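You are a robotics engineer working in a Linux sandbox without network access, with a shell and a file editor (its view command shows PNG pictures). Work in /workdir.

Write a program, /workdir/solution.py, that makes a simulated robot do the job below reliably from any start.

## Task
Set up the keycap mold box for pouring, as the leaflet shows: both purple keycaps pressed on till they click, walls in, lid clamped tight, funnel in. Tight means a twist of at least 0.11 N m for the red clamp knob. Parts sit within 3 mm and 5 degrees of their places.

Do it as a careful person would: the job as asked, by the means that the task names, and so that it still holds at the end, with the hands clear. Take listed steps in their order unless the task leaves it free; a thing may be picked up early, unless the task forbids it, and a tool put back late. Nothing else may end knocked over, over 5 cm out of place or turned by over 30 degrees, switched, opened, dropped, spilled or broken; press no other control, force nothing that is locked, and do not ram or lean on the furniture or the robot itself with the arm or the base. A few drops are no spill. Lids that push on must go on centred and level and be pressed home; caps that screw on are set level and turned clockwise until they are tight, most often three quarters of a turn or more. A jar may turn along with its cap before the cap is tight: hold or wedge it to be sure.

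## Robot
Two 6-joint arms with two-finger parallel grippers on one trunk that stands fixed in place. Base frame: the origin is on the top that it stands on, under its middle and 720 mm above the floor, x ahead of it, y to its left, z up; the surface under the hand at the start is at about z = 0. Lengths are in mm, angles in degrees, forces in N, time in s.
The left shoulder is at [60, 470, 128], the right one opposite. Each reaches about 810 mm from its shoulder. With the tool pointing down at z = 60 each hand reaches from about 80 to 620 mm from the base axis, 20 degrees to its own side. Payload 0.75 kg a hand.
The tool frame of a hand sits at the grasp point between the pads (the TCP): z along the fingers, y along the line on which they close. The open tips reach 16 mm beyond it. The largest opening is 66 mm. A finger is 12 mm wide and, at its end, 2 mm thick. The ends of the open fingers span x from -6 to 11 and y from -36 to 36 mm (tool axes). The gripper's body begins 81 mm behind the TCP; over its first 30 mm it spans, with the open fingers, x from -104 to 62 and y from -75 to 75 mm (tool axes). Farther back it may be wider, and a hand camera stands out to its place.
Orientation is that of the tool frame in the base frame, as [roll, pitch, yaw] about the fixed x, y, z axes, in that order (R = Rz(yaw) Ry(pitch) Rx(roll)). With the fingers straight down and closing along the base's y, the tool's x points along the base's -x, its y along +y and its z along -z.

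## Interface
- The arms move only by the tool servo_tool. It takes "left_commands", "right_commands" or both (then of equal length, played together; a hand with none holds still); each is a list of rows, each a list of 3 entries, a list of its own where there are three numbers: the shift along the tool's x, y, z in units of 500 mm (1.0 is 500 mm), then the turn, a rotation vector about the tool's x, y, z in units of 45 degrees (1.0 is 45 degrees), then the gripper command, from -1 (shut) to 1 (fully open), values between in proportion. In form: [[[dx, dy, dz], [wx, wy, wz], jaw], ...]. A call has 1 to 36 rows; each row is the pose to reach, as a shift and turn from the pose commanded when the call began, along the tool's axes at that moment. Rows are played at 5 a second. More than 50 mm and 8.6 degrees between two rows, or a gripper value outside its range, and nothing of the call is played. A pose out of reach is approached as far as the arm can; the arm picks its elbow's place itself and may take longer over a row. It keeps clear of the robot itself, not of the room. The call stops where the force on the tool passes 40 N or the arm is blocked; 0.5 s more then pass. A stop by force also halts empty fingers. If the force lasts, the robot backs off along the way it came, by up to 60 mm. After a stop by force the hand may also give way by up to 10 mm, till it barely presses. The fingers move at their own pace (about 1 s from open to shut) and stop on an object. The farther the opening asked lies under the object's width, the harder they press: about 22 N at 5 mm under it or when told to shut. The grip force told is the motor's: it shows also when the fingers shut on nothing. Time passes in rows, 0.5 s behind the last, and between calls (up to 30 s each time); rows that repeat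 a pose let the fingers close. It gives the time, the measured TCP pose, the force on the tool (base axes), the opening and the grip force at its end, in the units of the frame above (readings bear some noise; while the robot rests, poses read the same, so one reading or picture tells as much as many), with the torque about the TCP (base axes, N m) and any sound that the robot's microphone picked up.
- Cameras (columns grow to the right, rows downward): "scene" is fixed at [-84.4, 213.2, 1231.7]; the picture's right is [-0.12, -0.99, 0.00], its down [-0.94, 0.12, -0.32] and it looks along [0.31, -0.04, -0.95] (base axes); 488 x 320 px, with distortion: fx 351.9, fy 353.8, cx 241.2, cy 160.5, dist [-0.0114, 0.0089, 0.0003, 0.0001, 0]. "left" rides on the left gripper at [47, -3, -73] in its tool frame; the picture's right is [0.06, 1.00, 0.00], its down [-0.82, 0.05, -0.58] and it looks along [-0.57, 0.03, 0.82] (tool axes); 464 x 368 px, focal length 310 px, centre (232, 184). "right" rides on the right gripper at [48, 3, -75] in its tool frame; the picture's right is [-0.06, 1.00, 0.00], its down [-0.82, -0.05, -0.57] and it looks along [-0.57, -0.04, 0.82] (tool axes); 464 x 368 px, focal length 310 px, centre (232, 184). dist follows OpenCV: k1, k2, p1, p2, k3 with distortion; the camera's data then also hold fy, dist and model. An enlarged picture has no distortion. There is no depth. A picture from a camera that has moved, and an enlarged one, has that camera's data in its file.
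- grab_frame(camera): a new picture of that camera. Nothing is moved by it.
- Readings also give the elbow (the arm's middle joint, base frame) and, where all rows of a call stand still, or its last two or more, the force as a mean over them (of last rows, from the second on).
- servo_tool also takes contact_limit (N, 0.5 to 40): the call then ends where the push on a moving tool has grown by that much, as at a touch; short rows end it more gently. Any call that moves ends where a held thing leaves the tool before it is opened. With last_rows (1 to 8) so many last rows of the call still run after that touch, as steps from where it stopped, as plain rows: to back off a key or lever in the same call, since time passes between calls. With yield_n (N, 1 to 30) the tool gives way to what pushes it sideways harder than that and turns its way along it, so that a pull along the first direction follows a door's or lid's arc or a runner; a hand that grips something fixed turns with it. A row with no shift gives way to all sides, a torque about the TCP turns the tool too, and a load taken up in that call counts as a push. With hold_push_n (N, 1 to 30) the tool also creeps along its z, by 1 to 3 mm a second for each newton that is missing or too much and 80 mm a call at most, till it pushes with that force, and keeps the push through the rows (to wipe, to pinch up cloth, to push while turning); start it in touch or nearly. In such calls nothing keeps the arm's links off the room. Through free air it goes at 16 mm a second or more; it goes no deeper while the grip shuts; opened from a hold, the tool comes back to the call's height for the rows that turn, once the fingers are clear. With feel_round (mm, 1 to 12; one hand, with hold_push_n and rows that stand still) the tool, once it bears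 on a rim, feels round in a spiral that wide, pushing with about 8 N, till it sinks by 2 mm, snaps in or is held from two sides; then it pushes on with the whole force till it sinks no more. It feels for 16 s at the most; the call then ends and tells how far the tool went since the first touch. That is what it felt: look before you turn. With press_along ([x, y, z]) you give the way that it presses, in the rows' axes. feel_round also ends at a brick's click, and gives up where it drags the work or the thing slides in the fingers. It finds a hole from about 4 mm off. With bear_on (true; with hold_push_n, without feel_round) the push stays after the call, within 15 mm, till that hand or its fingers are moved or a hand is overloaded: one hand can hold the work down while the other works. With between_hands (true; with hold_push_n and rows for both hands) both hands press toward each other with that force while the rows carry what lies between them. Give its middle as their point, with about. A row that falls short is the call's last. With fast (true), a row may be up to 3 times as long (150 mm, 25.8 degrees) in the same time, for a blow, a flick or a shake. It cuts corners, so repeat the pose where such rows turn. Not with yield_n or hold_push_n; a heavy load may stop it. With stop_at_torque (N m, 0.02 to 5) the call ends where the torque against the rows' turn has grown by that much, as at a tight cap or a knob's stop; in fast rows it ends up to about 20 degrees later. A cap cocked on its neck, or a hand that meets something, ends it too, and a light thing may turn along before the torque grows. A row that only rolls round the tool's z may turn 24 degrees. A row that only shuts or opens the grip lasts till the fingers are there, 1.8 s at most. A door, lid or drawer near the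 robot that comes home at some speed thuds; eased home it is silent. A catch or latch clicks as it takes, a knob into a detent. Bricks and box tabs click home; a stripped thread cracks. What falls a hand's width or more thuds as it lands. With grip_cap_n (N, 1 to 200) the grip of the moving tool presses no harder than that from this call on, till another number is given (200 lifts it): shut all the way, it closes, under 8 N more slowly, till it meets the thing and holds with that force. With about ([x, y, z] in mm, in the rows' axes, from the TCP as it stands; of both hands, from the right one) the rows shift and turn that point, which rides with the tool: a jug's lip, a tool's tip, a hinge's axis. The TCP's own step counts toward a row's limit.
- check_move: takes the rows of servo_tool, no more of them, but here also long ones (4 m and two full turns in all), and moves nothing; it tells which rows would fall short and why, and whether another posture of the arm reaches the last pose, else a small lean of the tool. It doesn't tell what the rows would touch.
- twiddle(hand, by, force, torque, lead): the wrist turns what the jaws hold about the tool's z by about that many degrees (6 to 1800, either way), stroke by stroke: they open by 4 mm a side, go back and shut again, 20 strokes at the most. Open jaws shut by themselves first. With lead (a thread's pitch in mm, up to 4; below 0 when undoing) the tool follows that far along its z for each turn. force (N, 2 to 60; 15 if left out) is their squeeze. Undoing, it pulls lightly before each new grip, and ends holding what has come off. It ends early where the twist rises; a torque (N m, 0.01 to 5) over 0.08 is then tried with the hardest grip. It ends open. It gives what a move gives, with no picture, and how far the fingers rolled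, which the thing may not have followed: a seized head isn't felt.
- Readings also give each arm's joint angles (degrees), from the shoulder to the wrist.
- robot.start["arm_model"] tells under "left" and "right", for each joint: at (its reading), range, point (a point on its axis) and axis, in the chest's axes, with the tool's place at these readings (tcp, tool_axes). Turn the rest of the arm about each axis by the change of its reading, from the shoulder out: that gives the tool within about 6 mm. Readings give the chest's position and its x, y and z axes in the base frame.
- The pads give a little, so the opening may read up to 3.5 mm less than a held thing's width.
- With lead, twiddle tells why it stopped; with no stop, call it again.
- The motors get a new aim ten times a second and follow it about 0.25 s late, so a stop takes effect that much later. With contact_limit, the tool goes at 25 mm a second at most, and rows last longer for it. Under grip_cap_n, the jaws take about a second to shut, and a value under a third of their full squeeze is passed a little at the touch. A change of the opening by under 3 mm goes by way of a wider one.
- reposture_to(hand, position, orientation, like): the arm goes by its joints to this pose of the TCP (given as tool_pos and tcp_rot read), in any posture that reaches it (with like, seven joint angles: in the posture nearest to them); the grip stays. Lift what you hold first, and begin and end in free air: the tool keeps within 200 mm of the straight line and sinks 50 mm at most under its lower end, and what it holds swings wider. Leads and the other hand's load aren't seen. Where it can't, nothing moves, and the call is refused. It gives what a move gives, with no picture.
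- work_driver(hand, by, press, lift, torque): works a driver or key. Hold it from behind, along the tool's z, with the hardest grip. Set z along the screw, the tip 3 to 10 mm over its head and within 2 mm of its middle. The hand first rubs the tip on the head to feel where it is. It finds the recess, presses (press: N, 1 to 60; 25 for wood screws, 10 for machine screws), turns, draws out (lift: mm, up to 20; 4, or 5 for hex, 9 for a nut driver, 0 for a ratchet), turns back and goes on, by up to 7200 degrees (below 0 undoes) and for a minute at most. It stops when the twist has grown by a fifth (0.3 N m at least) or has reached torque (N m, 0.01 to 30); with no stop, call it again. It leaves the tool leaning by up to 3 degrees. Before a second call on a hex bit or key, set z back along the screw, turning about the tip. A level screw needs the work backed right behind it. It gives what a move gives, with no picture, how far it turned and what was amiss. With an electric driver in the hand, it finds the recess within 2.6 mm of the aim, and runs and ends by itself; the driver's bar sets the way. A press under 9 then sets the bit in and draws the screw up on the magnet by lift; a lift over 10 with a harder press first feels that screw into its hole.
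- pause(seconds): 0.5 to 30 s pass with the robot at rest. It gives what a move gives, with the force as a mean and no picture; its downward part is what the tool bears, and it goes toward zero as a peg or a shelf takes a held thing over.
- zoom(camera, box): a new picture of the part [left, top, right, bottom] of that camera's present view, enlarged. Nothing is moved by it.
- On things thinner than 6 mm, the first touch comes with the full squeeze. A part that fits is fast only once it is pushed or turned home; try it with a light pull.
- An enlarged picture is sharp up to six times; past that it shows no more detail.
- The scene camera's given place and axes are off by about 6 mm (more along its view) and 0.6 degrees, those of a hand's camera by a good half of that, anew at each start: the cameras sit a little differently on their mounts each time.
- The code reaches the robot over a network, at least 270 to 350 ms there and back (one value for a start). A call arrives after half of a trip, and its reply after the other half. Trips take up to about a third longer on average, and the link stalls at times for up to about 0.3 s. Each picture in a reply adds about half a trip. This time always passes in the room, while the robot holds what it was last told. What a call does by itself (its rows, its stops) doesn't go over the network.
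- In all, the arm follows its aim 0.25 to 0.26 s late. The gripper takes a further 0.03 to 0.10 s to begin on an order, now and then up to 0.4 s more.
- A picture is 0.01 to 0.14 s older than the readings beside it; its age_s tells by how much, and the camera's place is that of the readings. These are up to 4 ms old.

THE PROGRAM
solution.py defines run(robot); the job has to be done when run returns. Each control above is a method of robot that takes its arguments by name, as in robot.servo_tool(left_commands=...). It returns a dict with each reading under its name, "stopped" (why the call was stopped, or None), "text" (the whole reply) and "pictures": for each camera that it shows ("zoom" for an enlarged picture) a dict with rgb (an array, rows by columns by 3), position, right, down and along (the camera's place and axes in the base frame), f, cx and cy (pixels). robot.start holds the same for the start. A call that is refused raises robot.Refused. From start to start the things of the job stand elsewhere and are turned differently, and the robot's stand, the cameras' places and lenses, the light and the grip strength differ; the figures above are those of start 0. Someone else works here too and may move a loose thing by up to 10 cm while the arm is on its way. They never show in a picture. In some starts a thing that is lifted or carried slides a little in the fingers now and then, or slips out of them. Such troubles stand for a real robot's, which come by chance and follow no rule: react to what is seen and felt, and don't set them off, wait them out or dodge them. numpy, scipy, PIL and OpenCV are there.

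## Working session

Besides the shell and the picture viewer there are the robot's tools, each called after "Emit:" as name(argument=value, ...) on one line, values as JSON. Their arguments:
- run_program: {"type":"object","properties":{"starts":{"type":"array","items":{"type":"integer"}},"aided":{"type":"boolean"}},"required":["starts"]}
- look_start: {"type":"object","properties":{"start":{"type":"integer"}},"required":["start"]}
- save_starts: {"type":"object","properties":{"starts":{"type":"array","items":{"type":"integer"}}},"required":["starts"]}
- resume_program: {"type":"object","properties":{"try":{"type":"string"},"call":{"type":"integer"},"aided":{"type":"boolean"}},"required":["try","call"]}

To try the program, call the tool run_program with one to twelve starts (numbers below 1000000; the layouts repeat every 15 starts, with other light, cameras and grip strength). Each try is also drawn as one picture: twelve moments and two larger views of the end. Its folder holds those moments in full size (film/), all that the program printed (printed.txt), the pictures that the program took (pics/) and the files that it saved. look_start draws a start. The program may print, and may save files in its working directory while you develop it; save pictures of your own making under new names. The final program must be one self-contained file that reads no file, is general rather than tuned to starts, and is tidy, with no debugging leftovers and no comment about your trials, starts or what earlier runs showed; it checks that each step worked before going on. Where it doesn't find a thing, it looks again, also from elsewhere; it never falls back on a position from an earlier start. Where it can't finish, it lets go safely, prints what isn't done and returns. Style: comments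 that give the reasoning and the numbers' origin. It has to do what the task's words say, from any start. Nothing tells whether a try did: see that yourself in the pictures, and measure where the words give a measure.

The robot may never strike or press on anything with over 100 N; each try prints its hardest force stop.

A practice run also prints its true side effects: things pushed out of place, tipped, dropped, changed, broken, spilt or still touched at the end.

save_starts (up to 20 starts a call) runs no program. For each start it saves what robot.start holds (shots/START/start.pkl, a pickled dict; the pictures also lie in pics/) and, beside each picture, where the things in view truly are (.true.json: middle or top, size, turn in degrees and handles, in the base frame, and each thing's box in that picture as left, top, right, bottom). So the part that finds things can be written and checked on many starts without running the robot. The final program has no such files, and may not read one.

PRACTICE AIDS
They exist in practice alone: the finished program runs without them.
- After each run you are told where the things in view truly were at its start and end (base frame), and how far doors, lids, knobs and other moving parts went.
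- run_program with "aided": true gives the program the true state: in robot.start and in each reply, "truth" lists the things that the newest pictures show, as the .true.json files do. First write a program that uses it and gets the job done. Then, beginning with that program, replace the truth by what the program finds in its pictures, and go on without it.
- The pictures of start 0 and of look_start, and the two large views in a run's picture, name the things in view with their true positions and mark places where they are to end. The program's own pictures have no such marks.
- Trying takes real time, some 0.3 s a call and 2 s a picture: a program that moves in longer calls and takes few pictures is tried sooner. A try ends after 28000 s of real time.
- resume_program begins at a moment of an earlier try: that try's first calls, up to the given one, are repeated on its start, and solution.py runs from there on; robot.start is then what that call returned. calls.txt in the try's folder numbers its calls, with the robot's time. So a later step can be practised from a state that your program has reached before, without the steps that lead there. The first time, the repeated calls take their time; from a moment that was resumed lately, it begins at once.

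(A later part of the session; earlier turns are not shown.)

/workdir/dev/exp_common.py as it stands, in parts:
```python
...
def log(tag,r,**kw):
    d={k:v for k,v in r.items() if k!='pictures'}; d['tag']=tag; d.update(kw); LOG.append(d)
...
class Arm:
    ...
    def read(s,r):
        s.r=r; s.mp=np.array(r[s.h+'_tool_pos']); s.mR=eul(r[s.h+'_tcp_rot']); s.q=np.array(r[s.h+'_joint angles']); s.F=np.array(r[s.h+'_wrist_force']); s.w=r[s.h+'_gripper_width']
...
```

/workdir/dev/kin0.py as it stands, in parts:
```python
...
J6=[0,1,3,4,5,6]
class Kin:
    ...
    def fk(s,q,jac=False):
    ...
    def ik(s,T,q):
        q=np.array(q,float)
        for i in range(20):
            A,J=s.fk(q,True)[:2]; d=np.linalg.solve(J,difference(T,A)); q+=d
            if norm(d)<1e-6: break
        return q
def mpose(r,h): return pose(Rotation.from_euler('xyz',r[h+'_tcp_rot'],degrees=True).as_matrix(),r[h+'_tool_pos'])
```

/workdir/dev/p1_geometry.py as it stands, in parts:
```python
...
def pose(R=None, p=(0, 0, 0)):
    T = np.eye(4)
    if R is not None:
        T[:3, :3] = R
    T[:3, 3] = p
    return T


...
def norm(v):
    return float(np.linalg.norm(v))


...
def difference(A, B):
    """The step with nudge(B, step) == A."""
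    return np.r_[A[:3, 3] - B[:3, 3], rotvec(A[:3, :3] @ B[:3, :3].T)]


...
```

```bash
cd /workdir; cat dev/kin0.py dev/exp_common.py dev/exp5.py dev/tools.py
```

```text
for f in 'p0_head p1_geometry tools'.split(): exec(open(f'/workdir/dev/{f}.py').read())
np.set_printoptions(precision=2,suppress=True,linewidth=200)
J6=[0,1,3,4,5,6]
class Kin:
    def __init__(s,m,chest):
        s.at=np.array(m['at'])[J6]; s.pt=np.array(m['point'])[J6]+chest; s.ax=unit(np.array(m['axis'])[J6])
        s.T0=pose(Rotation.from_matrix(np.array(m['tool_axes']).T).as_matrix(),np.array(m['tcp'])+chest)
    def fk(s,q,jac=False):
        M=np.eye(4); ax=[];pt=[]
        for i in range(6):
            ax.append(M[:3,:3]@s.ax[i]); pt.append(apply(M,s.pt[i]))
            M=M@shift(*s.pt[i])@turn(s.ax[i],q[i]-s.at[i])@shift(*-s.pt[i])
        T=M@s.T0
        if jac:
            ax=np.array(ax); return T,np.radians(np.c_[np.cross(ax,T[:3,3]-np.array(pt)),ax].T),np.array(pt),ax
        return T
    def ik(s,T,q):
        q=np.array(q,float)
        for i in range(20):
            A,J=s.fk(q,True)[:2]; d=np.linalg.solve(J,difference(T,A)); q+=d
            if norm(d)<1e-6: break
        return q
def mpose(r,h): return pose(Rotation.from_euler('xyz',r[h+'_tcp_rot'],degrees=True).as_matrix(),r[h+'_tool_pos'])
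import numpy as np, pickle, time
from PIL import Image
from scipy.spatial.transform import Rotation as Rot
LOG=[]
def log(tag,r,**kw):
    d={k:v for k,v in r.items() if k!='pictures'}; d['tag']=tag; d.update(kw); LOG.append(d)
def dump(): pickle.dump(LOG,open('log.pkl','wb'))
def eul(e): return Rot.from_euler('xyz',e,degrees=True).as_matrix()
def mosaic(robot,cam,box,nx,ny,name):
    x0,y0,x1,y1=box; w=(x1-x0)/nx; h=(y1-y0)/ny; rows=[]; first=None
    for j in range(ny):
        row=[]
        for i in range(nx):
            r=robot.zoom(camera=cam,box=[x0+i*w,y0+j*h,x0+(i+1)*w,y0+(j+1)*h]); p=r['pictures']['zoom']; row.append(p['rgb'])
            if first is None: first=dict(p)
        rows.append(np.hstack(row))
    first['rgb']=np.vstack(rows); first['truth']=r.get('truth')
    Image.fromarray(first['rgb']).save(name+'.png'); pickle.dump(first,open(name+'.pkl','wb'))
class Arm:
    def __init__(s,robot,h):
        s.robot=robot; s.h=h; s.jaw=1.0; s.read(robot.start); s.p=s.mp.copy(); s.R=s.mR.copy()
    def read(s,r):
        s.r=r; s.mp=np.array(r[s.h+'_tool_pos']); s.mR=eul(r[s.h+'_tcp_rot']); s.q=np.array(r[s.h+'_joint angles']); s.F=np.array(r[s.h+'_wrist_force']); s.w=r[s.h+'_gripper_width']
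    def repo(s,p,e):
        r=s.robot.reposture_to(hand=s.h,position=list(map(float,p)),orientation=list(map(float,e))); s.p=np.array(p,float); s.R=eul(e); s.read(r); log('repo',r,cp=s.p.copy(),cR=s.R.copy()); return r
    def rows(s,poses,tag='',**kw):
        rows=[]
        for P in poses:
            p,R=P[:2]
            if len(P)>2: s.jaw=P[2]
            rows.append([(s.R.T@(p-s.p)/500).tolist(),(Rot.from_matrix(s.R.T@R).as_rotvec(degrees=True)/45).tolist(),float(s.jaw)])
        r=s.robot.servo_tool(**{s.h+'_commands':rows},**kw)
        s.p=np.array(poses[-1][0],float); s.R=poses[-1][1].copy(); s.read(r); log(tag,r,cp=s.p.copy(),cR=s.R.copy()); return r
    def go(s,p,R=None,step=30,rstep=7,hold=0,jaw=None,tag='go',**kw):
        p=np.array(p,float); R=s.R if R is None else R
        if jaw is not None: s.jaw=jaw
        rv=Rot.from_matrix(s.R.T@R).as_rotvec()
        n=int(max(1,np.ceil(np.linalg.norm(p-s.p)/step),np.ceil(np.degrees(np.linalg.norm(rv))/rstep)))
        poses=[(s.p+(p-s.p)*i/n, s.R@Rot.from_rotvec(rv*i/n).as_matrix()) for i in range(1,n+1)]+[(p,R)]*hold
        for i in range(0,len(poses),36): r=s.rows(poses[i:i+36],tag,**kw)
        return r
def tool(yaw,pitch=0,roll=0):
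    return Rot.from_euler('z',yaw,degrees=True).as_matrix()@eul([180+roll,pitch,180])
def run(robot):
    log('start',robot.start)
    A=Arm(robot,'left'); base=[a for a in robot.start['truth'] if a['name']=='mold box base'][0]
    if base['yaw']==82:
        A.repo([230,60,120],[180,0,150]); P=A.p.copy(); R=A.R.copy()
        for ax in range(3):
            for d in [-3,0]+list(np.arange(1,26)*0.1)+list(2.5-np.arange(1,16)*0.1):
                A.go(P,Rot.from_rotvec(np.eye(3)[ax]*np.radians(d)).as_matrix()@R,tag=f'r{ax}'); LOG[-1]['d']=d
            A.go(P,R)
    elif base['yaw']==-90:
        A.repo([230,60,120],[180,0,150]); P=A.p.copy(); R=A.R.copy()
        for ax in range(3):
            for d in [-15,0]+list(np.arange(1,21)*0.2*(-1 if ax==2 else 1))+list((4-np.arange(1,21)*0.5)*(-1 if ax==2 else 1)):
                if ax==2 and d==-15: d=15
                A.go(P+np.eye(3)[ax]*d,R,tag=f'p{ax}'); LOG[-1]['d']=d
    else:
        def pr(t): print(t,A.p.round(1),A.mp,A.r['left_tcp_rot'],A.F,A.r['stopped'],A.r['time'])
        A.repo([240,0,120],[180,0,150]); A.go([240,0,120],jaw=-1); A.go([240,0,50],hold=3); pr('free')
        for z in range(40,0,-3):
            A.go([240,0,z],hold=1); pr('down')
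            if A.r['stopped'] or A.F[2]>25: break
        A.go([240,0,70]); A.go([240,0,50],hold=3); pr('free')
        A.go([240,0,10],step=2,contact_limit=4); pr('contact'); print(A.r['text'][:200]); z=A.mp[2]
        A.go(A.p,hold=2); pr('same')
        A.go(A.p+[0,0,50]); A.go(A.p-[0,0,20],hold=3); pr('up30')
        A.repo([240,0,70],[180,0,150]); A.go([240,0,z+5],hold=3); pr('near')
        A.go(A.p,hold=14,hold_push_n=8); pr('push'); print(A.r['text'][:200])
        A.go(A.p,hold=2); pr('same')
        A.go(A.p+[0,0,50]); A.go(A.p-[0,0,20],hold=3); pr('up30')
        A.repo([240,0,70],[180,0,150]); A.go([240,0,z+5],hold=3); pr('near')
        A.go(A.p,hold=14,hold_push_n=8,feel_round=2); pr('feel'); print(A.r['text'][-600:])
        A.go(A.p+[0,0,50]); A.go(A.p-[0,0,20],hold=3); pr('up30')
        print(robot.check_move(left_commands=[[[0,0,-.1],[0,0,0],1],[[.4,0,-.1],[0,0,0],1],[[-1.4,0,-.1],[0,0,0],1]]))
    dump()
import pickle, json, glob, os, sys
def draw(pic, items, scale=1, others=()):
    im=cv2.resize(pic.rgb,None,fx=scale,fy=scale,interpolation=cv2.INTER_CUBIC).copy()
    for k,(shape,T) in enumerate(items):
        pl,px,ac,to,rim=visible_edges(shape,T,pic,others)
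        for p,r in zip(px,rim):
            cv2.circle(im,tuple(np.round(((p+0.5)*scale-0.5)*16).astype(int)),14,[(0,255,0),(255,255,0),(255,0,255),(0,255,255)][k%4] if r else (0,160,255),-1,cv2.LINE_AA,4)
    return im
def save(name,im): cv2.imwrite(name,im[:,:,::-1])
def loadpic(path):
    d=json.load(open(path+'.json')); d['rgb']=cv2.imread(path+'.png')[:,:,::-1].copy(); return d
def shape_fit(make, g, free, obs, paint=None, rounds=3, verbose=True, reach=1.0):
    """obs: list of [picture, T, others]; fits shape parameters and poses together"""
    g=dict(g)
    for it in range(rounds):
        sh=make(**g); rows=[]; rhs=[]; n=len(obs); scores=[]
        for k,o in enumerate(obs):
            pic=o[0]; others=o[2] if len(o)>2 else ()
            f=fit(sh,o[1],[pic],reach,paint=paint,others=others); o[1]=T=f.pose; scores.append(round(f.score,2))
            pl,px,ac,to,rim=visible_edges(sh,T,pic,others)
            pr=max(3,0.6*reach*pic.scale(T[:3,3]))
            off,me=edge_candidates(pic,px,ac,to,rim,pr,paint)
            b=me*np.exp(-.5*(off/(0.5*pr))**2); j=b.argmax(1); w=b[np.arange(len(j)),j]*np.where(rim,1,.3); d=off[np.arange(len(j)),j]; d[w<1e-3]=0
            J=np.zeros((len(pl),6*n+len(free)))
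            for a in range(6):
                s=np.zeros(6); s[a]=1e-3 if a<3 else 1e-5
                J[:,6*k+a]=np.sum((pic.project(apply(nudge(T,s),pl))-px)*ac,1)/s[a]
            from scipy.spatial import cKDTree
            eye=apply(inv(T),pic.eye)
            for a,name in enumerate(free):
                g2=dict(g); g2[name]+=0.01
                p2,t2=make(**g2).outline(eye)[:2]; dist,idx=cKDTree(p2).query(pl)
                J[:,6*n+a]=np.where(dist<0.05,np.sum((pic.project(apply(T,p2[idx]))-px)*ac,1)/0.01,0)
            rows.append(J*np.sqrt(w)[:,None]); rhs.append(d*np.sqrt(w))
        J=np.vstack(rows); r=np.concatenate(rhs); H=J.T@J+np.diag([1e-4]*(6*n)+[1.0]*len(free)); x=np.linalg.solve(H,J.T@r)
        for k,o in enumerate(obs): o[1]=nudge(o[1],x[6*k:6*k+6])
        for a,name in enumerate(free): g[name]+=x[6*n+a]
        if verbose: print(scores,'rms',round(float(np.std(r-J@x)),2),{k:round(float(g[k]),2) for k in free})
    sd=np.sqrt(np.diag(np.linalg.inv(H)))[6*n:]
    if verbose: print('sd',dict(zip(free,sd.round(2).tolist())))
    return g
```

```bash
cd /workdir; cat dev/t_base.py dev/t_fing2.py dev/t_parts.py; cat dev/exp3.py
```

```text
for f in 'p0_head p1_geometry p2_shape p4_fit tools'.split(): exec(open(f'/workdir/dev/{f}.py').read())
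def make(h,sx,sr,st,ch,hp,px,pw,H,x0,x1,x2,x3,y0,y1,y2,y3,bev,bp):
    s=Shape(1.2)
    s.box(82,45,0,h,bevel=bev)
    for a in (1,-1):
        s.box(pw,pw,h-bp,hp,at=(a*px,0),tone=1,bevel=bp)
        s.lathe([(sr,h),(sr,st-ch)],at=(a*sx,0)); s.ring(sr-ch,st,(0,1),(1,1),at=(a*sx,0)); s.ring(sr,st-ch,(1,0),(1,1),at=(a*sx,0)); s.ring(sr,h,(1,0),(0,-1),at=(a*sx,0))
        for b in (1,-1):
            for poly in ([(x3,y3),(x0,y3),(x0,y2),(x1,y2),(x1,y1),(x2,y1),(x2,y0),(x3,y0)],[(x0,y0),(x1,y0),(x1,y1),(x0,y1)]):
                poly=[(a*x,b*y) for x,y in poly][::a*b]
                s.prism([(x,y,h) for x,y in poly],[(x,y,H) for x,y in poly],tone=-1,convex=False)
            for (xa,xb,ya,yb) in ((x0,x1,y0,y1),(x0,x3,y2,y3),(x2,x3,y0,y3),(x1,x3,y1,y3)):
                s.block((a*xa,b*ya,h),(a*xb,b*yb,H))
    return s
g=dict(h=12.5,sx=70,sr=3,st=66,ch=0.8,hp=16,px=15.3,pw=6.6,H=46,x0=37,x1=42,x2=48,x3=53,y0=16.8,y1=21.8,y2=27.9,y3=32.6,bev=0.5,bp=0.3)
fm=np.zeros((1104,1392),np.uint8)
cv2.fillPoly(fm,[np.array([(0,405),(360,332),(378,425),(88,1104),(0,1104)]),np.array([(1392,505),(980,370),(955,460),(1157,1104),(1392,1104)])],1)
class P2(Picture):
    def shows(self,points,border=2,others=()):
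        s=super().shows(points,border,others); px=np.clip(self.project(np.atleast_2d(points)).astype(int),0,[1391,1103]); return s&(fm[px[:,1],px[:,0]]==0)
T0=shift(243,150,7)@turn(EZ,82)
obs=[]
if __name__=='__main__':
  for n in 'b0 b1 b2 b3 b4'.split():
    pic=P2(pickle.load(open(f'/workdir/runs/005_start1/{n}.pkl','rb')))
    import time; t=time.time()
    f=fit(make(**g),T0,[pic],14); print(n,f.score,f.count,time.time()-t,difference(f.pose,T0)*[1,1,1,57.3,57.3,57.3]); obs.append([pic,f.pose])
  g=shape_fit(make,g,[k for k in g if k not in('bp',)],obs,rounds=4)
  for k,o in enumerate(obs): save(f'/workdir/pics/fb{k}.png',draw(o[0],[(make(**g),o[1])])); print(difference(o[1],T0)*[1,1,1,57.3,57.3,57.3])
exec(open('/workdir/dev/kin0.py').read())
for f in 'p2_shape p4_fit'.split(): exec(open(f'/workdir/dev/{f}.py').read())
from scipy.spatial import cKDTree
def make(w,ax,ay,az,bx,by,bz,ex,ey,gx,gy,fx,fy):
    s=Shape(0.7)
    for k in (1,-1):
        P=lambda x,y,z:np.array([x,k*(w/2+y),z])
        n=(0,-k,0)
        s.edge(P(ax,ay,az),P(bx,by,bz),EZ,n,tone=-1)
        s.edge(P(bx,by,bz),P(ex,ey,-30),(-1,0,.3),n,tone=-1)
        s.edge(P(gx,gy,16),P(fx,fy,-15),(1,0,.2),(-.2,k,.4),tone=-1)
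    return s
g=dict(ax=7.9,ay=.15,az=16,bx=-2.05,by=.1,bz=16.5,ex=-17,ey=3.9,gx=7.9,gy=1.3,fx=14.3,fy=14.5)
groups=[]
for run in ('007_start0','007_start12','007_start15','009_start4','009_start1'):
    L=pickle.load(open(f'/workdir/runs/{run}/log.pkl','rb'))
    for h in('left','right'):
        F=[r for r in L if r['tag'] in('finger',) and r['hand']==h]
        M=inv(mpose(F[0]['reading'],h))@given_camera(F[0]['pic'])
        groups.append([run+h,[(Picture(r['pic'],M),r['reading'][h+'_gripper_width']) for r in F],None,M])
for st in range(15):
    s=pickle.load(open(f'/workdir/shots/{st}/start.pkl','rb'))
    for h in('left','right'):
        M=inv(mpose(s,h))@given_camera(s['pictures'][h]); groups.append([f'{st}{h}',[(Picture(s['pictures'][h],M),66.0)],None,M])
for G in groups:
    pic=G[1][0][0]; sh=make(66,**g)
    f=max((fit(sh,shift(*(G[3][:3,2]*d+[0,y,0])),[pic],6,spread=(6,6,10,1,1,1)) for d in(-10,0,10) for y in (-3,3)),key=lambda f:f.score); G[2]=f.pose; G.append(f.score)
print([round(float(G[4]),2) for G in groups])
groups=[G for G in groups if G[4]>0.5]
free=[k for k in g if k!='az']; n=len(groups)
for it in range(5):
    rows=[];rhs=[]
    for k,G in enumerate(groups):
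        T=G[2]
        for pic,w in G[1]:
            w=66 if w>65 else w
            sh=make(w,**g); pl,px,ac,to,rim=visible_edges(sh,T,pic)
            off,me=edge_candidates(pic,px,ac,to,rim,4,None); b=me*np.exp(-.5*(off/(2 if it<2 else 1))**2); j=b.argmax(1); wt=b[np.arange(len(j)),j]; d=off[np.arange(len(j)),j]; d[wt<1e-3]=0
            J=np.zeros((len(pl),6*n+len(free)))
            for a in range(6):
                s=np.zeros(6); s[a]=1e-3 if a<3 else 1e-5
                J[:,6*k+a]=np.sum((pic.project(apply(nudge(T,s),pl))-px)*ac,1)/s[a]
            for a,name in enumerate(free):
                g2=dict(g); g2[name]+=0.01; p2=make(w,**g2).edges[:,:3]; dist,idx=cKDTree(p2).query(pl)
                J[:,6*n+a]=np.where(dist<0.05,np.sum((pic.project(apply(T,p2[idx]))-px)*ac,1)/0.01,0)
            rows.append(J*np.sqrt(wt)[:,None]); rhs.append(d*np.sqrt(wt))
    J=np.vstack(rows); r=np.concatenate(rhs); Pw=np.r_[np.tile(1/np.r_[3,3,6,np.radians([.5,.5,.5])]**2,n),[1]*len(free)]
    x0=np.r_[np.concatenate([difference(G[2],np.eye(4)) for G in groups]),np.zeros(len(free))]
    x=np.linalg.solve(J.T@J+np.diag(Pw),J.T@r-Pw*x0)
    for k,G in enumerate(groups): G[2]=nudge(G[2],x[6*k:6*k+6])
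    for a,name in enumerate(free): g[name]+=x[6*n+a]
    print('rms',np.std(r-J@x).round(2),{k:round(float(v),2) for k,v in g.items()})
D=np.array([difference(inv(G[2])@G[3],G[3])*[1,1,1,57.3,57.3,57.3] for G in groups])
for G,d in list(zip(groups,D))[:10]: print(G[0],d)
print(D.mean(0),D.std(0),np.abs(D).max(0))
pickle.dump({G[0]:inv(G[2])@G[3] for G in groups},open('/workdir/dev/mounts.pkl','wb'))
__name__='x'
exec(open('/workdir/dev/t_base.py').read()); exec(open('/workdir/dev/kin0.py').read())
def paint_score(c,paint):
    c=np.asarray(c,np.float32); r,g,b=c[...,0],c[...,1],c[...,2]; mx=c.max(-1); mn=c.min(-1); d=np.maximum(mx-mn,1e-3)
    hue=np.degrees(np.arctan2(np.sqrt(3)*(g-b),2*r-g-b)); h,tol,s0=paint
    return np.clip(2-np.abs(wrap(hue-h))/tol,0,1)*np.clip((d/(mx+10)-s0)/0.15+0.5,0,1)
def lid(hx,r1,r0,vx,rv,hy,th):
    s=Shape(1.0); s.box(79,hy,6-th,6)
    for x,r in((hx,r1),(-hx,r1),(0,r0),(vx,rv),(-vx,rv)): s.ring(r,6,(0,1),(-1,0),at=(x,0))
    return s
def cap(a,tp,h,bev,dr,dh):
    s=Shape(0.4); s.box(a,a,0,h,taper=tp,bevel=bev)
    t=np.radians([0,22.5,45,67.5,89]); s.lathe(np.c_[dr*np.cos(t),h+dh*np.sin(t)]); s.ring(dr,h,(1,0),(0,-1)); return s
def knob(r,rh,rt,h):
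    s=Shape(0.5); s.lathe([(r,0),(r,h)]); s.ring(r,0,(1,0),(0,-1)); s.ring(rt,h,(1,0),(0,1)); s.ring(rh,h,(0,1),(-1,0)); return s
def funnel(R,Ri,z3,r2,z2,z1,r0):
    s=Shape(0.8); s.lathe([(r0,0),(r0,z1)]); s.lathe([(r2,z1),(r2,z2),(R,z3),(R,42)]); s.ring(R,42,(1,0),(0,1)); s.ring(Ri,42,(0,1),(-1,0)); s.ring(R,z3,(1,0),(z3-z2,r2-R)); s.ring(r2,z1,(1,0),(0,-1)); s.ring(r0,0,(1,0),(0,-1)); return s
def wall(l,t,bev):
    s=Shape(0.8); s.box(l,t,0,34,bevel=bev); s.edges=s.edges[s.edges[:,2]>12]; return s
L=pickle.load(open('/workdir/runs/009_start4/log.pkl','rb'))
pics=lambda n:[Picture(r['pic']) for r in L if r['tag']==n]
ims=[]
def job(n,make,g,T0,paint,P,free=None,reach=8):
    obs=[]
    for pic in P:
        f=max((fit(make(**g),shift(dx,dy,0)@T0,[pic],reach,paint=paint,spread=(20,20,4,1,1,5)) for dx in(-14,-7,0,7,14) for dy in(-14,-7,0,7,14)),key=lambda f:f.score*min(1,f.count/150)); obs.append([pic,f.pose])
    print(n); g=shape_fit(make,g,free or list(g),obs,paint=paint,rounds=5,verbose=False); print({k:round(float(v),2) for k,v in g.items()},[round(fit(make(**g),o[1],[o[0]],1,paint=paint).score,2) for o in obs])
    for o in obs: ims.append(cv2.resize(draw(o[0],[(make(**g),o[1])]),(464,368),interpolation=cv2.INTER_AREA))
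job('lid',lid,dict(hx=69,r1=4,r0=6.3,vx=29,rv=1.5,hy=28,th=6),shift(312,-58,15)@turn(EZ,90),None,[P2(pickle.load(open(f'/workdir/runs/005_start1/{n}.pkl','rb'))) for n in('l0','b3')])
job('cap',cap,dict(a=9,tp=1,h=10,bev=.6,dr=6.3,dh=5),shift(363,225,7)@turn(EZ,83),(275,25,.25),pics('cap'),['tp','h','bev','dr','dh'],4)
job('knob',knob,dict(r=12.6,rh=3.2,rt=12.3,h=14),shift(460,179,0),(0,12,.45),pics('knob'),['r','rh','rt'],5)
job('funnel',funnel,dict(R=21,Ri=19.8,z3=31,r2=12,z2=13,z1=10,r0=5.5),shift(151,148,0),(45,12,.6),pics('funnel'),['Ri','z3','r2','z2','z1','r0'],5)
job('long',wall,dict(l=40.5,t=2.5,bev=.6),shift(280,370,7)@turn(EZ,90),(168,25,.25),pics('long')[:1],['t','bev'],4)
while len(ims)%3: ims.append(ims[0]*0)
save('/workdir/pics/parts.png',np.vstack([np.hstack(ims[i:i+3]) for i in range(0,len(ims),3)]))
def run(robot):
    t=time.time()
    log('start',robot.start)
    tr=[a for a in robot.start['truth'] if a['name']=='mold box base'] if isinstance(robot.start['truth'],list) else None
    print(type(robot.start['truth']), str(robot.start['truth'])[:300])
    B=np.array(tr[0]['centre'],float); B[2]=25
    rng=np.random.default_rng(1)
    def snap(A,tag,box=None):
        r=robot.zoom(camera=A.h,box=box) if box else robot.grab_frame(camera=A.h)
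        p=r['pictures']['zoom' if box else A.h]
        LOG.append(dict(tag=tag,hand=A.h,pic=p,reading={k:v for k,v in A.r.items() if k not in('pictures','truth','text')},cp=A.p.copy(),cR=A.R.copy()))
    for h,home,y0 in (('left',[280,300,220],-70),('right',[300,-350,220],70)):
        A=Arm(robot,h); A.repo(home,[180,0,180]); n=0
        for jaw in (1,0.3,-0.3,-0.85):
            A.go(A.p,jaw=jaw,hold=4); snap(A,'finger'); snap(A,'fingerz',[100,80,364,289])
        A.go(A.p,jaw=1)
        while n<22:
            R=tool(y0+rng.uniform(-100,100),rng.uniform(-25,25),rng.uniform(-12,12)); d=rng.uniform(170,260)
            dirn=R@np.array([-.57,.03,.82])+0.25*R@np.array([.82,-.05,.58]); dirn/=np.linalg.norm(dirn)
            p=B-dirn*d-R@np.array([47,-3,-73.])
            if p[2]<115 or p[0]<130 or np.hypot(p[0]-60,abs(p[1]-(470 if h=='left' else -470)))>560: continue
            W=p-200*R[:,2]-[60,470 if h=='left' else -470,128]
            if np.linalg.norm(W)>585: continue
            try:
                A.repo(p+[0,0,25],Rot.from_matrix(R).as_euler('xyz',degrees=True)); A.go(p+rng.normal(0,5,3),hold=5)
            except robot.Refused as e:
                print('ref',e); n+=0.3; continue
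            n+=1; snap(A,'view')
        P=A.p.copy()
        for d in ([3,0,0],[6,0,0],[3,0,0],[0,0,0],[-3,0,0],[0,0,0],[0,4,0],[0,0,0],[0,-4,0],[0,0,0],[0,0,10],[0,0,15],[0,0,5],[0,0,0]):
            A.go(P+d,hold=4); snap(A,'small',[77,0,387,246])
        A.repo(A.p+[0,0,30],Rot.from_matrix(A.R).as_euler('xyz',degrees=True))
        A.repo([250,400 if h=='left' else -400,250],[180,0,180])
    dump(); print(time.time()-t)
```

```bash
cd /workdir; cat > dev/a5.py <<'E'
exec(open('/workdir/dev/kin0.py').read())
for run in ['010_start1','010_start2']:
    L=pickle.load(open(f'runs/{run}/log.pkl','rb'))
    K=Kin(L[0]['arm_model']['left'],np.array([0,0,128.]))
    for l in L:
        if 'd' in l and l['tag'] in('r0','r2','p0'):
            q=np.array(l['left_joint angles'])[J6]; qc=K.ik(pose(l['cR'],l['cp']),q)
            d=difference(mpose(l,'left'),pose(l['cR'],l['cp'])); d[3:]=np.degrees(d[3:])
            if round(l['d']*10)%2==0 or l['tag']=='p0' and 0: print(l['tag'],round(l['d'],1),q,(qc-q).round(1),d.round(1))
E
python3 dev/a5.py
```

```text
r0 -3 [67.  18.8 87.9  1.1 72.7 36.5] [-0.1 -1.8  0.2  0.2 -0.5  0. ] [ -0.7   1.6 -13.7   2.1   0.7  -0.1]
r0 0 [67.4 18.9 86.6  0.  75.4 37.3] [ 0.1 -0.1 -1.3  0.   0.5  0.1] [-1.1  4.3 -7.   0.7  0.3 -0.1]
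r0 0.2 [67.4 18.9 86.4  0.  75.5 37.3] [ 0.1  0.  -1.2 -0.1  0.7  0.2] [-1.   3.9 -6.6  0.5  0.3 -0.1]
r0 0.4 [67.4 19.3 85.9  0.  76.2 37.3] [ 0.1 -0.3 -0.9 -0.1  0.2  0.2] [-1.1  3.3 -6.9  0.8  0.5 -0.1]
r0 0.6 [67.4 19.4 85.6 -0.1 76.6 37.4] [ 0.2 -0.3 -0.8 -0.1  0.1  0.2] [-0.7  3.8 -6.5  1.   0.5 -0.1]
r0 0.8 [67.5 19.6 85.5 -0.1 76.6 37.4] [ 0.1 -0.3 -0.9 -0.2  0.3  0.2] [-0.5  3.3 -6.8  0.8  0.5 -0.1]
r0 1.0 [67.5 19.7 85.3 -0.3 76.9 37.6] [ 0.1 -0.3 -0.9 -0.1  0.3  0.1] [-0.6  3.4 -7.1  0.9  0.4 -0. ]
r0 1.2 [67.6 19.7 85.2 -0.3 76.9 37.6] [ 0.1 -0.2 -1.  -0.1  0.5  0.1] [-0.9  2.9 -6.9  0.7  0.4 -0. ]
r0 1.4 [67.6 19.8 85.  -0.4 77.4 37.7] [ 0.1 -0.2 -1.  -0.1  0.3  0.1] [-0.6  3.7 -6.   0.8  0.4 -0. ]
r0 1.6 [67.6 19.9 84.9 -0.6 77.6 37.7] [ 0.1 -0.1 -1.   0.   0.3  0.1] [-0.4  4.3 -6.5  0.9  0.4  0.1]
r0 1.8 [67.7 20.  84.8 -0.6 77.6 37.8] [ 0.1 -0.1 -1.1 -0.1  0.6  0.1] [-0.9  3.8 -6.3  0.7  0.3  0.1]
r0 2.0 [67.8 20.2 84.5 -0.7 78.  38. ] [ 0.  -0.2 -1.  -0.   0.4 -0.1] [-0.9  3.7 -6.8  0.8  0.3  0.2]
r0 2.2 [67.8 20.3 84.3 -0.8 78.5 38.1] [ 0.  -0.2 -1.  -0.   0.2 -0.1] [-1.   4.1 -6.2  0.9  0.3  0.2]
r0 2.4 [67.8 20.3 84.2 -0.9 78.5 38.1] [ 0.1 -0.  -1.1  0.   0.4 -0.1] [-0.9  3.8 -6.   0.7  0.3  0.2]
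r0 2.4 [67.8 20.7 83.8 -1.  78.8 38.1] [ 0.1 -0.4 -0.7  0.1  0.1 -0.1] [-0.4  3.1 -6.6  1.   0.3  0.2]
r0 2.2 [67.8 20.7 83.7 -1.  78.9 38.1] [ 0.  -0.6 -0.4  0.2 -0.2 -0.1] [-0.3  2.8 -6.4  1.2  0.2  0.2]
r0 2.0 [67.8 20.7 83.6 -1.  78.9 38.1] [ 0.  -0.7 -0.1  0.3 -0.5 -0.2] [-0.2  2.6 -6.5  1.3  0.3  0.2]
r0 1.8 [67.8 20.7 83.7 -1.  78.3 38.1] [-0.  -0.8 -0.   0.3 -0.1 -0.2] [ 0.5  0.8 -6.6  1.   0.1  0.2]
r0 1.6 [67.8 20.7 83.7 -1.  78.3 38.1] [-0.1 -0.9  0.2  0.4 -0.4 -0.3] [ 0.4  1.  -6.8  1.2  0.1  0.2]
r0 1.4 [67.7 20.7 84.1 -0.5 77.9 37.9] [ 0.  -1.1 -0.1 -0.  -0.2 -0.1] [-0.8  1.2 -8.8  1.3  0.5  0.1]
r0 1.2 [67.7 20.7 84.2 -0.5 77.9 37.9] [-0.  -1.2  0.   0.1 -0.5 -0.2] [-0.8  1.3 -8.8  1.5  0.5  0.2]
r0 1.0 [67.7 20.7 84.2 -0.5 77.7 37.9] [-0.1 -1.3  0.2  0.1 -0.5 -0.2] [-0.7  1.  -8.9  1.6  0.5  0.2]
r2 -3 [67.3 19.9 85.3  0.3 76.2 34.3] [ 0.2 -1.1  0.  -0.3 -0.3  0.1] [-0.4  0.7 -8.5  1.1  0.7  0.1]
r2 0 [67.3 19.9 85.3  0.  76.1 37. ] [ 0.2 -1.1  0.   0.  -0.2  0.4] [ 0.7  1.1 -8.5  1.2  0.5 -0.3]
r2 0.2 [67.3 19.9 85.3  0.  76.1 37.2] [ 0.2 -1.1  0.   0.  -0.2  0.4] [ 0.5  1.3 -8.7  1.2  0.6 -0.3]
r2 0.4 [67.4 19.9 85.3  0.  76.2 37.7] [ 0.1 -1.1  0.   0.  -0.3  0.1] [ 0.4  1.4 -8.7  1.2  0.6 -0. ]
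r2 0.6 [67.4 19.9 85.3  0.  76.2 37.7] [ 0.1 -1.1  0.   0.  -0.3  0.3] [ 0.3  1.4 -8.6  1.2  0.6 -0.2]
r2 0.8 [67.4 19.9 85.3  0.  76.2 38.2] [ 0.1 -1.1  0.   0.  -0.3  0. ] [ 0.3  1.4 -8.5  1.3  0.5 -0. ]
r2 1.0 [67.4 19.9 85.3  0.  76.2 38.2] [ 0.1 -1.1  0.   0.  -0.3  0.2] [ 0.2  1.5 -8.4  1.3  0.5 -0.2]
r2 1.2 [67.4 19.9 85.4  0.  76.1 38.5] [ 0.1 -1.1 -0.1  0.  -0.2  0.1] [ 0.3  1.1 -8.5  1.2  0.5 -0. ]
r2 1.4 [67.5 19.9 85.4  0.  76.1 38.6] [-0.  -1.1 -0.1  0.  -0.2  0.2] [-0.1  1.  -8.5  1.2  0.5 -0.2]
r2 1.6 [67.5 19.9 85.3  0.  76.1 39. ] [-0.  -1.1  0.   0.  -0.2  0. ] [-0.1  1.  -8.3  1.2  0.5 -0.1]
r2 1.8 [67.5 19.9 85.3  0.  76.2 39. ] [-0.  -1.1  0.   0.  -0.3  0.2] [-0.1  1.  -8.2  1.2  0.5 -0.3]
r2 2.0 [67.5 19.8 85.3  0.  76.2 39.5] [-0.  -1.   0.   0.  -0.3 -0.1] [-0.2  1.2 -8.2  1.3  0.5  0.1]
r2 2.2 [67.5 19.8 85.4  0.  76.2 39.5] [-0.  -1.  -0.1  0.  -0.3  0.1] [-0.2  1.3 -8.3  1.3  0.5 -0.1]
r2 2.4 [67.5 19.8 85.4  0.  76.2 39.5] [-0.  -1.  -0.1  0.  -0.3  0.3] [-0.3  1.3 -8.2  1.3  0.5 -0.3]
r2 2.4 [67.5 19.8 85.4  0.  76.2 40. ] [-0.  -1.  -0.1  0.  -0.3 -0.2] [-0.3  1.4 -8.3  1.3  0.5  0.2]
r2 2.2 [67.5 19.8 85.4  0.  76.2 39.7] [-0.  -1.  -0.1  0.  -0.3 -0.1] [-0.3  1.4 -8.3  1.3  0.5  0.1]
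r2 2.0 [67.5 19.8 85.3  0.  76.2 39.7] [-0.  -1.   0.   0.  -0.3 -0.3] [-0.3  1.4 -8.1  1.3  0.5  0.3]
r2 1.8 [67.5 19.8 85.3  0.  76.2 39.7] [-0.  -1.   0.   0.  -0.3 -0.5] [-0.3  1.4 -8.1  1.3  0.5  0.5]
r2 1.6 [67.5 19.8 85.6  0.  75.9 39.4] [-0.  -1.  -0.3  0.   0.  -0.4] [-0.6  1.4 -9.3  1.1  0.4  0.3]
r2 1.4 [67.5 19.8 85.6  0.  75.9 39.1] [-0.  -1.  -0.3  0.   0.  -0.3] [-0.7  1.5 -9.3  1.1  0.4  0.2]
r2 1.2 [67.5 19.8 85.6  0.  76.1 39.1] [-0.  -1.  -0.3  0.  -0.2 -0.5] [-0.8  1.8 -9.2  1.3  0.5  0.4]
r2 1.0 [67.5 19.8 85.7  0.  75.9 38.6] [-0.  -1.  -0.4  0.   0.  -0.2] [-0.7  1.5 -9.3  1.3  0.4  0.1]
p0 -15 [69.1 19.  87.2  0.1 75.2 39. ] [ 0.2 -1.3 -0.3 -0.1  0.2  0.2] [  0.7   1.5 -10.8   1.2   0.6  -0. ]
p0 0 [67.4 19.  86.4  0.1 75.4 37.6] [ 0.1 -0.2 -1.1 -0.1  0.5 -0.2] [-1.3  3.5 -7.6  0.7  0.4  0.3]
p0 0.2 [67.4 19.1 86.3  0.1 75.6 37.5] [ 0.  -0.3 -1.  -0.1  0.3 -0.1] [-1.4  3.3 -7.1  0.8  0.4  0.2]
p0 0.4 [67.4 19.1 86.2  0.1 75.6 37.5] [ 0.  -0.3 -0.9 -0.1  0.3 -0.1] [-1.5  3.1 -6.9  0.8  0.4  0.2]
p0 0.6 [67.4 19.1 86.2  0.1 75.6 37.5] [-0.  -0.3 -0.9 -0.1  0.3 -0.2] [-1.7  3.  -6.8  0.7  0.4  0.2]
p0 0.8 [67.4 19.1 86.1  0.1 75.6 37.5] [-0.  -0.3 -0.9 -0.1  0.4 -0.2] [-1.8  2.9 -6.7  0.7  0.4  0.2]
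p0 1.0 [67.4 19.1 86.1  0.1 75.6 37.5] [-0.1 -0.2 -0.9 -0.1  0.4 -0.2] [-1.9  2.8 -6.7  0.7  0.4  0.2]
p0 1.2 [67.3 19.1 86.1  0.1 75.6 37.4] [ 0.  -0.2 -0.9 -0.1  0.4 -0.1] [-1.6  2.7 -6.5  0.7  0.4  0.1]
p0 1.4 [67.3 19.2 86.   0.1 75.6 37.4] [-0.  -0.3 -0.8 -0.1  0.4 -0.2] [-1.7  2.6 -6.5  0.7  0.4  0.2]
p0 1.6 [67.3 19.2 86.   0.1 75.7 37.4] [-0.  -0.3 -0.8 -0.1  0.3 -0.2] [-1.8  2.5 -6.4  0.7  0.4  0.2]
p0 1.8 [67.3 19.2 86.   0.1 75.7 37.4] [-0.  -0.3 -0.9 -0.1  0.3 -0.2] [-2.   2.4 -6.4  0.7  0.4  0.2]
p0 2.0 [67.3 19.2 86.   0.1 75.7 37.4] [-0.1 -0.3 -0.9 -0.1  0.3 -0.2] [-2.1  2.4 -6.4  0.7  0.4  0.2]
p0 2.2 [67.2 19.2 85.9  0.2 75.7 37.3] [ 0.  -0.3 -0.8 -0.2  0.3 -0.1] [-1.5  2.5 -6.6  0.7  0.4  0.1]
p0 2.4 [67.2 19.2 85.9  0.2 75.7 37.3] [-0.  -0.2 -0.8 -0.2  0.3 -0.2] [-1.6  2.4 -6.6  0.7  0.4  0.2]
p0 2.6 [67.2 19.3 85.9  0.2 75.7 37.3] [-0.  -0.3 -0.9 -0.2  0.3 -0.2] [-1.8  2.3 -6.5  0.7  0.4  0.2]
p0 2.8 [67.2 19.3 85.9  0.2 75.7 37.3] [-0.1 -0.3 -0.9 -0.2  0.3 -0.2] [-1.9  2.3 -6.5  0.7  0.4  0.2]
p0 3.0 [67.1 19.3 85.8  0.2 75.7 37.2] [ 0.  -0.3 -0.8 -0.2  0.3 -0.1] [-1.6  2.6 -6.4  0.7  0.4  0.1]
p0 3.2 [67.1 19.3 85.8  0.2 75.7 37.2] [-0.  -0.3 -0.8 -0.2  0.3 -0.2] [-1.7  2.6 -6.3  0.7  0.4  0.2]
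p0 3.4 [67.1 19.3 85.8  0.2 75.7 37.2] [-0.  -0.3 -0.8 -0.2  0.4 -0.2] [-1.8  2.5 -6.3  0.7  0.4  0.2]
p0 3.6 [67.1 19.3 85.7  0.2 75.7 37.2] [-0.1 -0.3 -0.8 -0.2  0.4 -0.2] [-1.9  2.4 -6.3  0.7  0.4  0.2]
p0 3.8 [67.1 19.3 85.7  0.2 75.7 37.1] [-0.1 -0.2 -0.8 -0.2  0.4 -0.1] [-1.8  2.4 -6.2  0.7  0.4  0.1]
p0 4.0 [67.  19.4 85.7  0.2 75.8 37.1] [-0.  -0.3 -0.8 -0.2  0.3 -0.2] [-1.8  2.3 -6.1  0.7  0.4  0.2]
p0 3.0 [67.  19.4 85.6  0.2 75.8 37.1] [ 0.1 -0.4 -0.6 -0.2  0.2 -0. ] [-0.6  2.2 -6.1  0.7  0.4  0.1]
p0 2.0 [67.  19.4 85.6  0.2 75.8 37.1] [ 0.2 -0.5 -0.5 -0.2  0.2  0.1] [ 0.3  2.3 -6.2  0.7  0.4  0.1]
p0 1.0 [67.  19.4 85.6  0.2 75.8 37.1] [ 0.3 -0.5 -0.4 -0.2  0.2  0.2] [ 1.2  2.3 -6.4  0.7  0.4  0.1]
p0 0.0 [67.1 19.4 85.7  0.2 75.8 37.1] [ 0.4 -0.6 -0.4 -0.2  0.1  0.3] [ 1.8  2.3 -6.5  0.7  0.5  0.1]
p0 -1.0 [67.2 19.4 85.7  0.2 75.8 37.3] [ 0.4 -0.7 -0.3 -0.2  0.1  0.2] [ 1.8  1.7 -6.9  0.7  0.5  0.1]
p0 -2.0 [67.3 19.4 85.7  0.2 75.8 37.3] [ 0.4 -0.8 -0.1 -0.2  0.   0.4] [ 2.6  1.7 -7.   0.7  0.5  0.1]
p0 -3.0 [67.4 19.4 85.7  0.2 75.8 37.4] [ 0.4 -0.8 -0.  -0.2  0.   0.4] [ 2.6  1.6 -6.9  0.8  0.4  0.1]
p0 -4.0 [67.5 19.4 85.9  0.2 75.8 37.6] [ 0.4 -0.9 -0.1 -0.2 -0.   0.3] [ 2.2  1.9 -7.8  0.9  0.5  0.1]
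p0 -5.0 [67.7 19.4 86.   0.2 75.7 37.7] [ 0.4 -1.  -0.1 -0.2  0.   0.3] [ 1.8  1.5 -8.   1.   0.5  0.1]
p0 -6.0 [67.9 19.4 86.   0.2 75.7 37.9] [ 0.3 -1.  -0.  -0.2 -0.   0.2] [ 1.4  1.3 -8.2  1.   0.6  0.1]
```

View /workdir/start0/pics/000_scene.png

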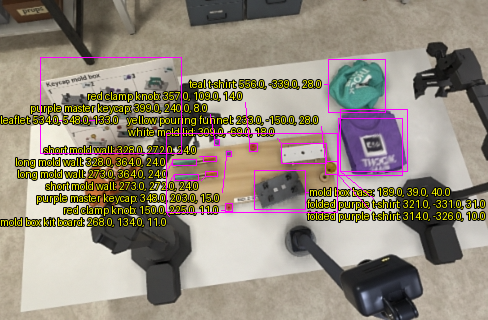

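```bash
cd /workdir; cat > dev/a6.py <<'E'
exec(open('/workdir/dev/kin0.py').read())
X=[];Y=[]
for run in ['010_start1','010_start2','007_start0','007_start12']:
    L=pickle.load(open(f'runs/{run}/log.pkl','rb'))
    K=Kin(L[0]['arm_model']['left'],np.array([0,0,128.]))
    X=[];Y=[]
    for l in L:
        if 'cp' in l and 'left_wrist_force' in l and l['tag']!='repo' and l['cp'][1]>-150:
            q=np.array(l['left_joint angles'])[J6]
            if norm(np.array(l['left_tool_pos'])-l['cp'])>25: continue
            q=K.ik(mpose(l,'left'),q); qc=K.ik(pose(l['cR'],l['cp']),q)
            J=np.degrees(K.fk(q,True)[1]); J[:3]/=1000
            tau=J.T@np.r_[l['left_wrist_force'],l['left_torque']]
            X.append(qc-q);Y.append(tau)
    X=np.array(X);Y=np.array(Y); print(run,len(X))
    for j in range(6):
        a,b=np.polyfit(X[:,j],Y[:,j],1); print(' ',j,'K Nm/rad',round(-np.degrees(a),1),'zero at lag',round(-b/a,2),'res',np.std(Y[:,j]-a*X[:,j]-b).round(3),'tau range',np.percentile(Y[:,j],[2,98]),'lag',np.percentile(X[:,j],[2,98]))
L=pickle.load(open(f'runs/010_start2/log.pkl','rb'))
K=Kin(L[0]['arm_model']['left'],np.array([0,0,128.]))
for l in L:
    if l['tag']=='p0' and 0<=l['d'] : print(round(l['d'],1),K.ik(mpose(l,'left'),np.array(l['left_joint angles'])[J6]),l['left_tool_pos'],l['left_wrist_force'],l['time'])
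print(L[0]['arm_model']['left'])
E
python3 dev/a6.py
```

```text
010_start1 129
  0 K Nm/rad 57.8 zero at lag -0.03 res 0.231 tau range [-0.66  0.43] lag [-0.26  0.19]
  1 K Nm/rad -38.8 zero at lag -1.22 res 0.502 tau range [-0.82  1.32] lag [-1.52 -0.04]
  2 K Nm/rad 185.6 zero at lag -0.19 res 1.168 tau range [-3.08  3.55] lag [-1.23  0.15]
  3 K Nm/rad 1.8 zero at lag -0.36 res 0.113 tau range [-0.26  0.19] lag [-0.28  0.38]
  4 K Nm/rad -101.7 zero at lag -0.2 res 0.887 tau range [-1.88  1.99] lag [-0.55  0.58]
  5 K Nm/rad -0.3 zero at lag 0.04 res 0.024 tau range [-0.05  0.05] lag [-0.44  0.45]
010_start2 126
  0 K Nm/rad 27.5 zero at lag 0.23 res 0.216 tau range [-0.38  0.45] lag [-0.06  0.45]
  1 K Nm/rad -16.0 zero at lag -1.41 res 0.693 tau range [-1.01  1.59] lag [-1.8  -0.15]
  2 K Nm/rad 256.2 zero at lag -0.57 res 0.889 tau range [-3.43  3.27] lag [-1.22  0.11]
  3 K Nm/rad -5.0 zero at lag -0.34 res 0.107 tau range [-0.18  0.24] lag [-0.17  0.1 ]
  4 K Nm/rad -238.1 zero at lag 0.11 res 0.775 tau range [-2.41  1.85] lag [-0.34  0.41]
  5 K Nm/rad 3.3 zero at lag 0.2 res 0.023 tau range [-0.04  0.06] lag [-0.23  0.42]
007_start0 41
  0 K Nm/rad 54.0 zero at lag -0.02 res 0.243 tau range [-0.68  0.46] lag [-0.27  0.3 ]
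  1 K Nm/rad 42.0 zero at lag -1.42 res 0.746 tau range [-1.7   1.76] lag [-1.71 -0.02]
  2 K Nm/rad 220.6 zero at lag -0.47 res 0.8 tau range [-3.41  1.88] lag [-0.92  0.25]
  3 K Nm/rad -5.4 zero at lag 0.13 res 0.119 tau range [-0.27  0.21] lag [-0.31  0.31]
  4 K Nm/rad 69.4 zero at lag -0.6 res 0.796 tau range [-2.31  1.04] lag [-0.4   0.07]
  5 K Nm/rad -1.5 zero at lag -0.03 res 0.028 tau range [-0.04  0.06] lag [-0.26  0.4 ]
007_start12 41
  0 K Nm/rad 35.3 zero at lag -0.15 res 0.239 tau range [-0.73  0.28] lag [-0.35  0.46]
  1 K Nm/rad 36.0 zero at lag -1.37 res 0.701 tau range [-1.42  1.64] lag [-1.58  0.04]
  2 K Nm/rad 125.5 zero at lag -0.82 res 1.114 tau range [-3.41  2.09] lag [-0.94  0.48]
  3 K Nm/rad 0.4 zero at lag -2.91 res 0.119 tau range [-0.24  0.21] lag [-0.32  0.44]
  4 K Nm/rad -3.9 zero at lag 8.45 res 0.86 tau range [-2.45  1.15] lag [-0.6   0.15]
  5 K Nm/rad -1.7 zero at lag -0.26 res 0.029 tau range [-0.06  0.05] lag [-0.47  0.4 ]
0 [67.4  18.98 86.54  0.14 75.32 37.61] [228.7, 63.5, 112.4] [-3.3, 9.9, -1.3] 4.1
0.2 [67.4  19.09 86.27  0.12 75.61 37.53] [228.8, 63.3, 112.9] [-4.5, 9.2, -2.2] 5.2
0.4 [67.4  19.12 86.18  0.12 75.67 37.52] [228.9, 63.1, 113.1] [-4.2, 9.1, -1.5] 6.2
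0.6 [67.4  19.04 86.29  0.14 75.51 37.52] [228.9, 63.0, 113.2] [-3.0, 7.5, -1.3] 7.4
0.8 [67.39 19.06 86.24  0.14 75.54 37.51] [229.0, 62.9, 113.3] [-4.1, 7.1, -0.7] 8.4
1.0 [67.38 19.09 86.2   0.14 75.55 37.5 ] [229.1, 62.8, 113.3] [-3.6, 7.4, -1.0] 9.5
1.2 [67.33 19.13 86.09  0.14 75.62 37.35] [229.6, 62.7, 113.5] [-2.9, 6.4, -1.5] 10.5
1.4 [67.32 19.15 86.06  0.14 75.63 37.44] [229.7, 62.6, 113.5] [-2.9, 7.4, -0.4] 11.7
1.6 [67.32 19.17 86.01  0.14 75.66 37.43] [229.8, 62.5, 113.6] [-2.8, 6.1, -0.1] 12.8
1.8 [67.32 19.19 85.98  0.14 75.67 37.44] [229.8, 62.4, 113.6] [-2.7, 5.1, 0.3] 13.9
2.0 [67.31 19.2  85.97  0.14 75.67 37.43] [229.9, 62.4, 113.6] [-2.6, 5.2, -0.1] 15.0
2.2 [67.21 19.25 85.93  0.14 75.66 37.23] [230.7, 62.5, 113.4] [-3.3, 8.2, -1.7] 16.1
2.4 [67.2  19.27 85.89  0.14 75.67 37.32] [230.8, 62.4, 113.4] [-3.4, 6.6, -1.1] 17.1
2.6 [67.21 19.28 85.85  0.14 75.7  37.33] [230.8, 62.3, 113.5] [-2.7, 6.9, -1.6] 18.2
2.8 [67.19 19.29 85.84  0.14 75.7  37.31] [230.9, 62.3, 113.5] [-2.9, 6.5, -0.4] 19.4
3.0 [67.12 19.27 85.85  0.14 75.71 37.14] [231.4, 62.6, 113.6] [-3.3, 7.7, -2.1] 20.5
3.2 [67.11 19.27 85.83  0.14 75.73 37.23] [231.5, 62.6, 113.7] [-2.5, 6.8, -1.8] 21.5
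3.4 [67.1  19.3  85.79  0.14 75.75 37.22] [231.6, 62.5, 113.7] [-4.1, 6.5, -1.5] 22.6
3.6 [67.09 19.32 85.76  0.14 75.76 37.21] [231.7, 62.4, 113.7] [-3.4, 5.6, -0.3] 23.8
3.8 [67.06 19.34 85.71  0.14 75.79 37.08] [232.0, 62.4, 113.8] [-4.7, 8.4, -1.3] 24.8
4.0 [67.04 19.37 85.65  0.14 75.82 37.16] [232.2, 62.3, 113.9] [-4.3, 7.9, -2.1] 25.9
3.5 [67.03 19.39 85.61  0.14 75.84 37.15] [232.3, 62.2, 113.9] [-3.6, 6.8, -0.7] 27.0
3.0 [67.02 19.4  85.6   0.14 75.84 37.04] [232.4, 62.2, 113.9] [-0.2, 0.0, 0.9] 28.1
2.5 [67.03 19.38 85.65  0.14 75.81 37.05] [232.3, 62.3, 113.8] [-0.7, 1.0, 0.5] 29.1
2.0 [67.03 19.38 85.65  0.14 75.81 37.05] [232.3, 62.3, 113.8] [-1.5, 1.2, 1.1] 30.2
1.5 [67.03 19.38 85.66  0.14 75.79 37.05] [232.3, 62.3, 113.7] [-0.4, 1.1, 0.2] 31.2
1.0 [67.04 19.38 85.68  0.14 75.77 37.06] [232.2, 62.3, 113.6] [0.8, -1.4, 0.0] 32.3
0.5 [67.06 19.37 85.72  0.14 75.75 37.09] [232.0, 62.3, 113.5] [0.7, -0.6, 0.3] 33.4
0.0 [67.06 19.41 85.66  0.2  75.85 37.07] [231.8, 62.3, 113.5] [0.7, -1.9, 1.8] 34.6
{'at': [9.16, -11.94, 0.0, 84.62, -0.01, 108.06, 9.17], 'range': [[-175.0, 175.0], [-104.0, 70.0], [0.0, 0.0], [2.0, 178.0], [-175.0, 175.0], [-105.0, 126.0], [-175.0, 175.0]], 'point': [[60.0, 470.0, -48.0], [60.0, 470.0, 0.0], [60.0, 470.0, 0.0], [56.2, 470.6, 305.9], [244.7, 440.2, 365.4], [339.0, 425.0, 395.2], [337.6, 425.2, 290.4]], 'axis': [[0.0, 0.0, -1.0], [0.1593, 0.9872, 0.0], [0.0, 0.0, 0.0], [0.1593, 0.9872, 0.0], [-0.9425, 0.152, -0.2977], [0.1592, 0.9872, 0.0002], [0.0127, -0.0022, 0.9999]], 'slides': [False, False, False, False, False, False, False], 'tcp': [336.5, 425.4, 195.5], 'tool_axes': [[-0.9999, -0.001, 0.0119], [-0.001, 1.0, 0.0022], [-0.0119, 0.0022, -0.9999]]}
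```

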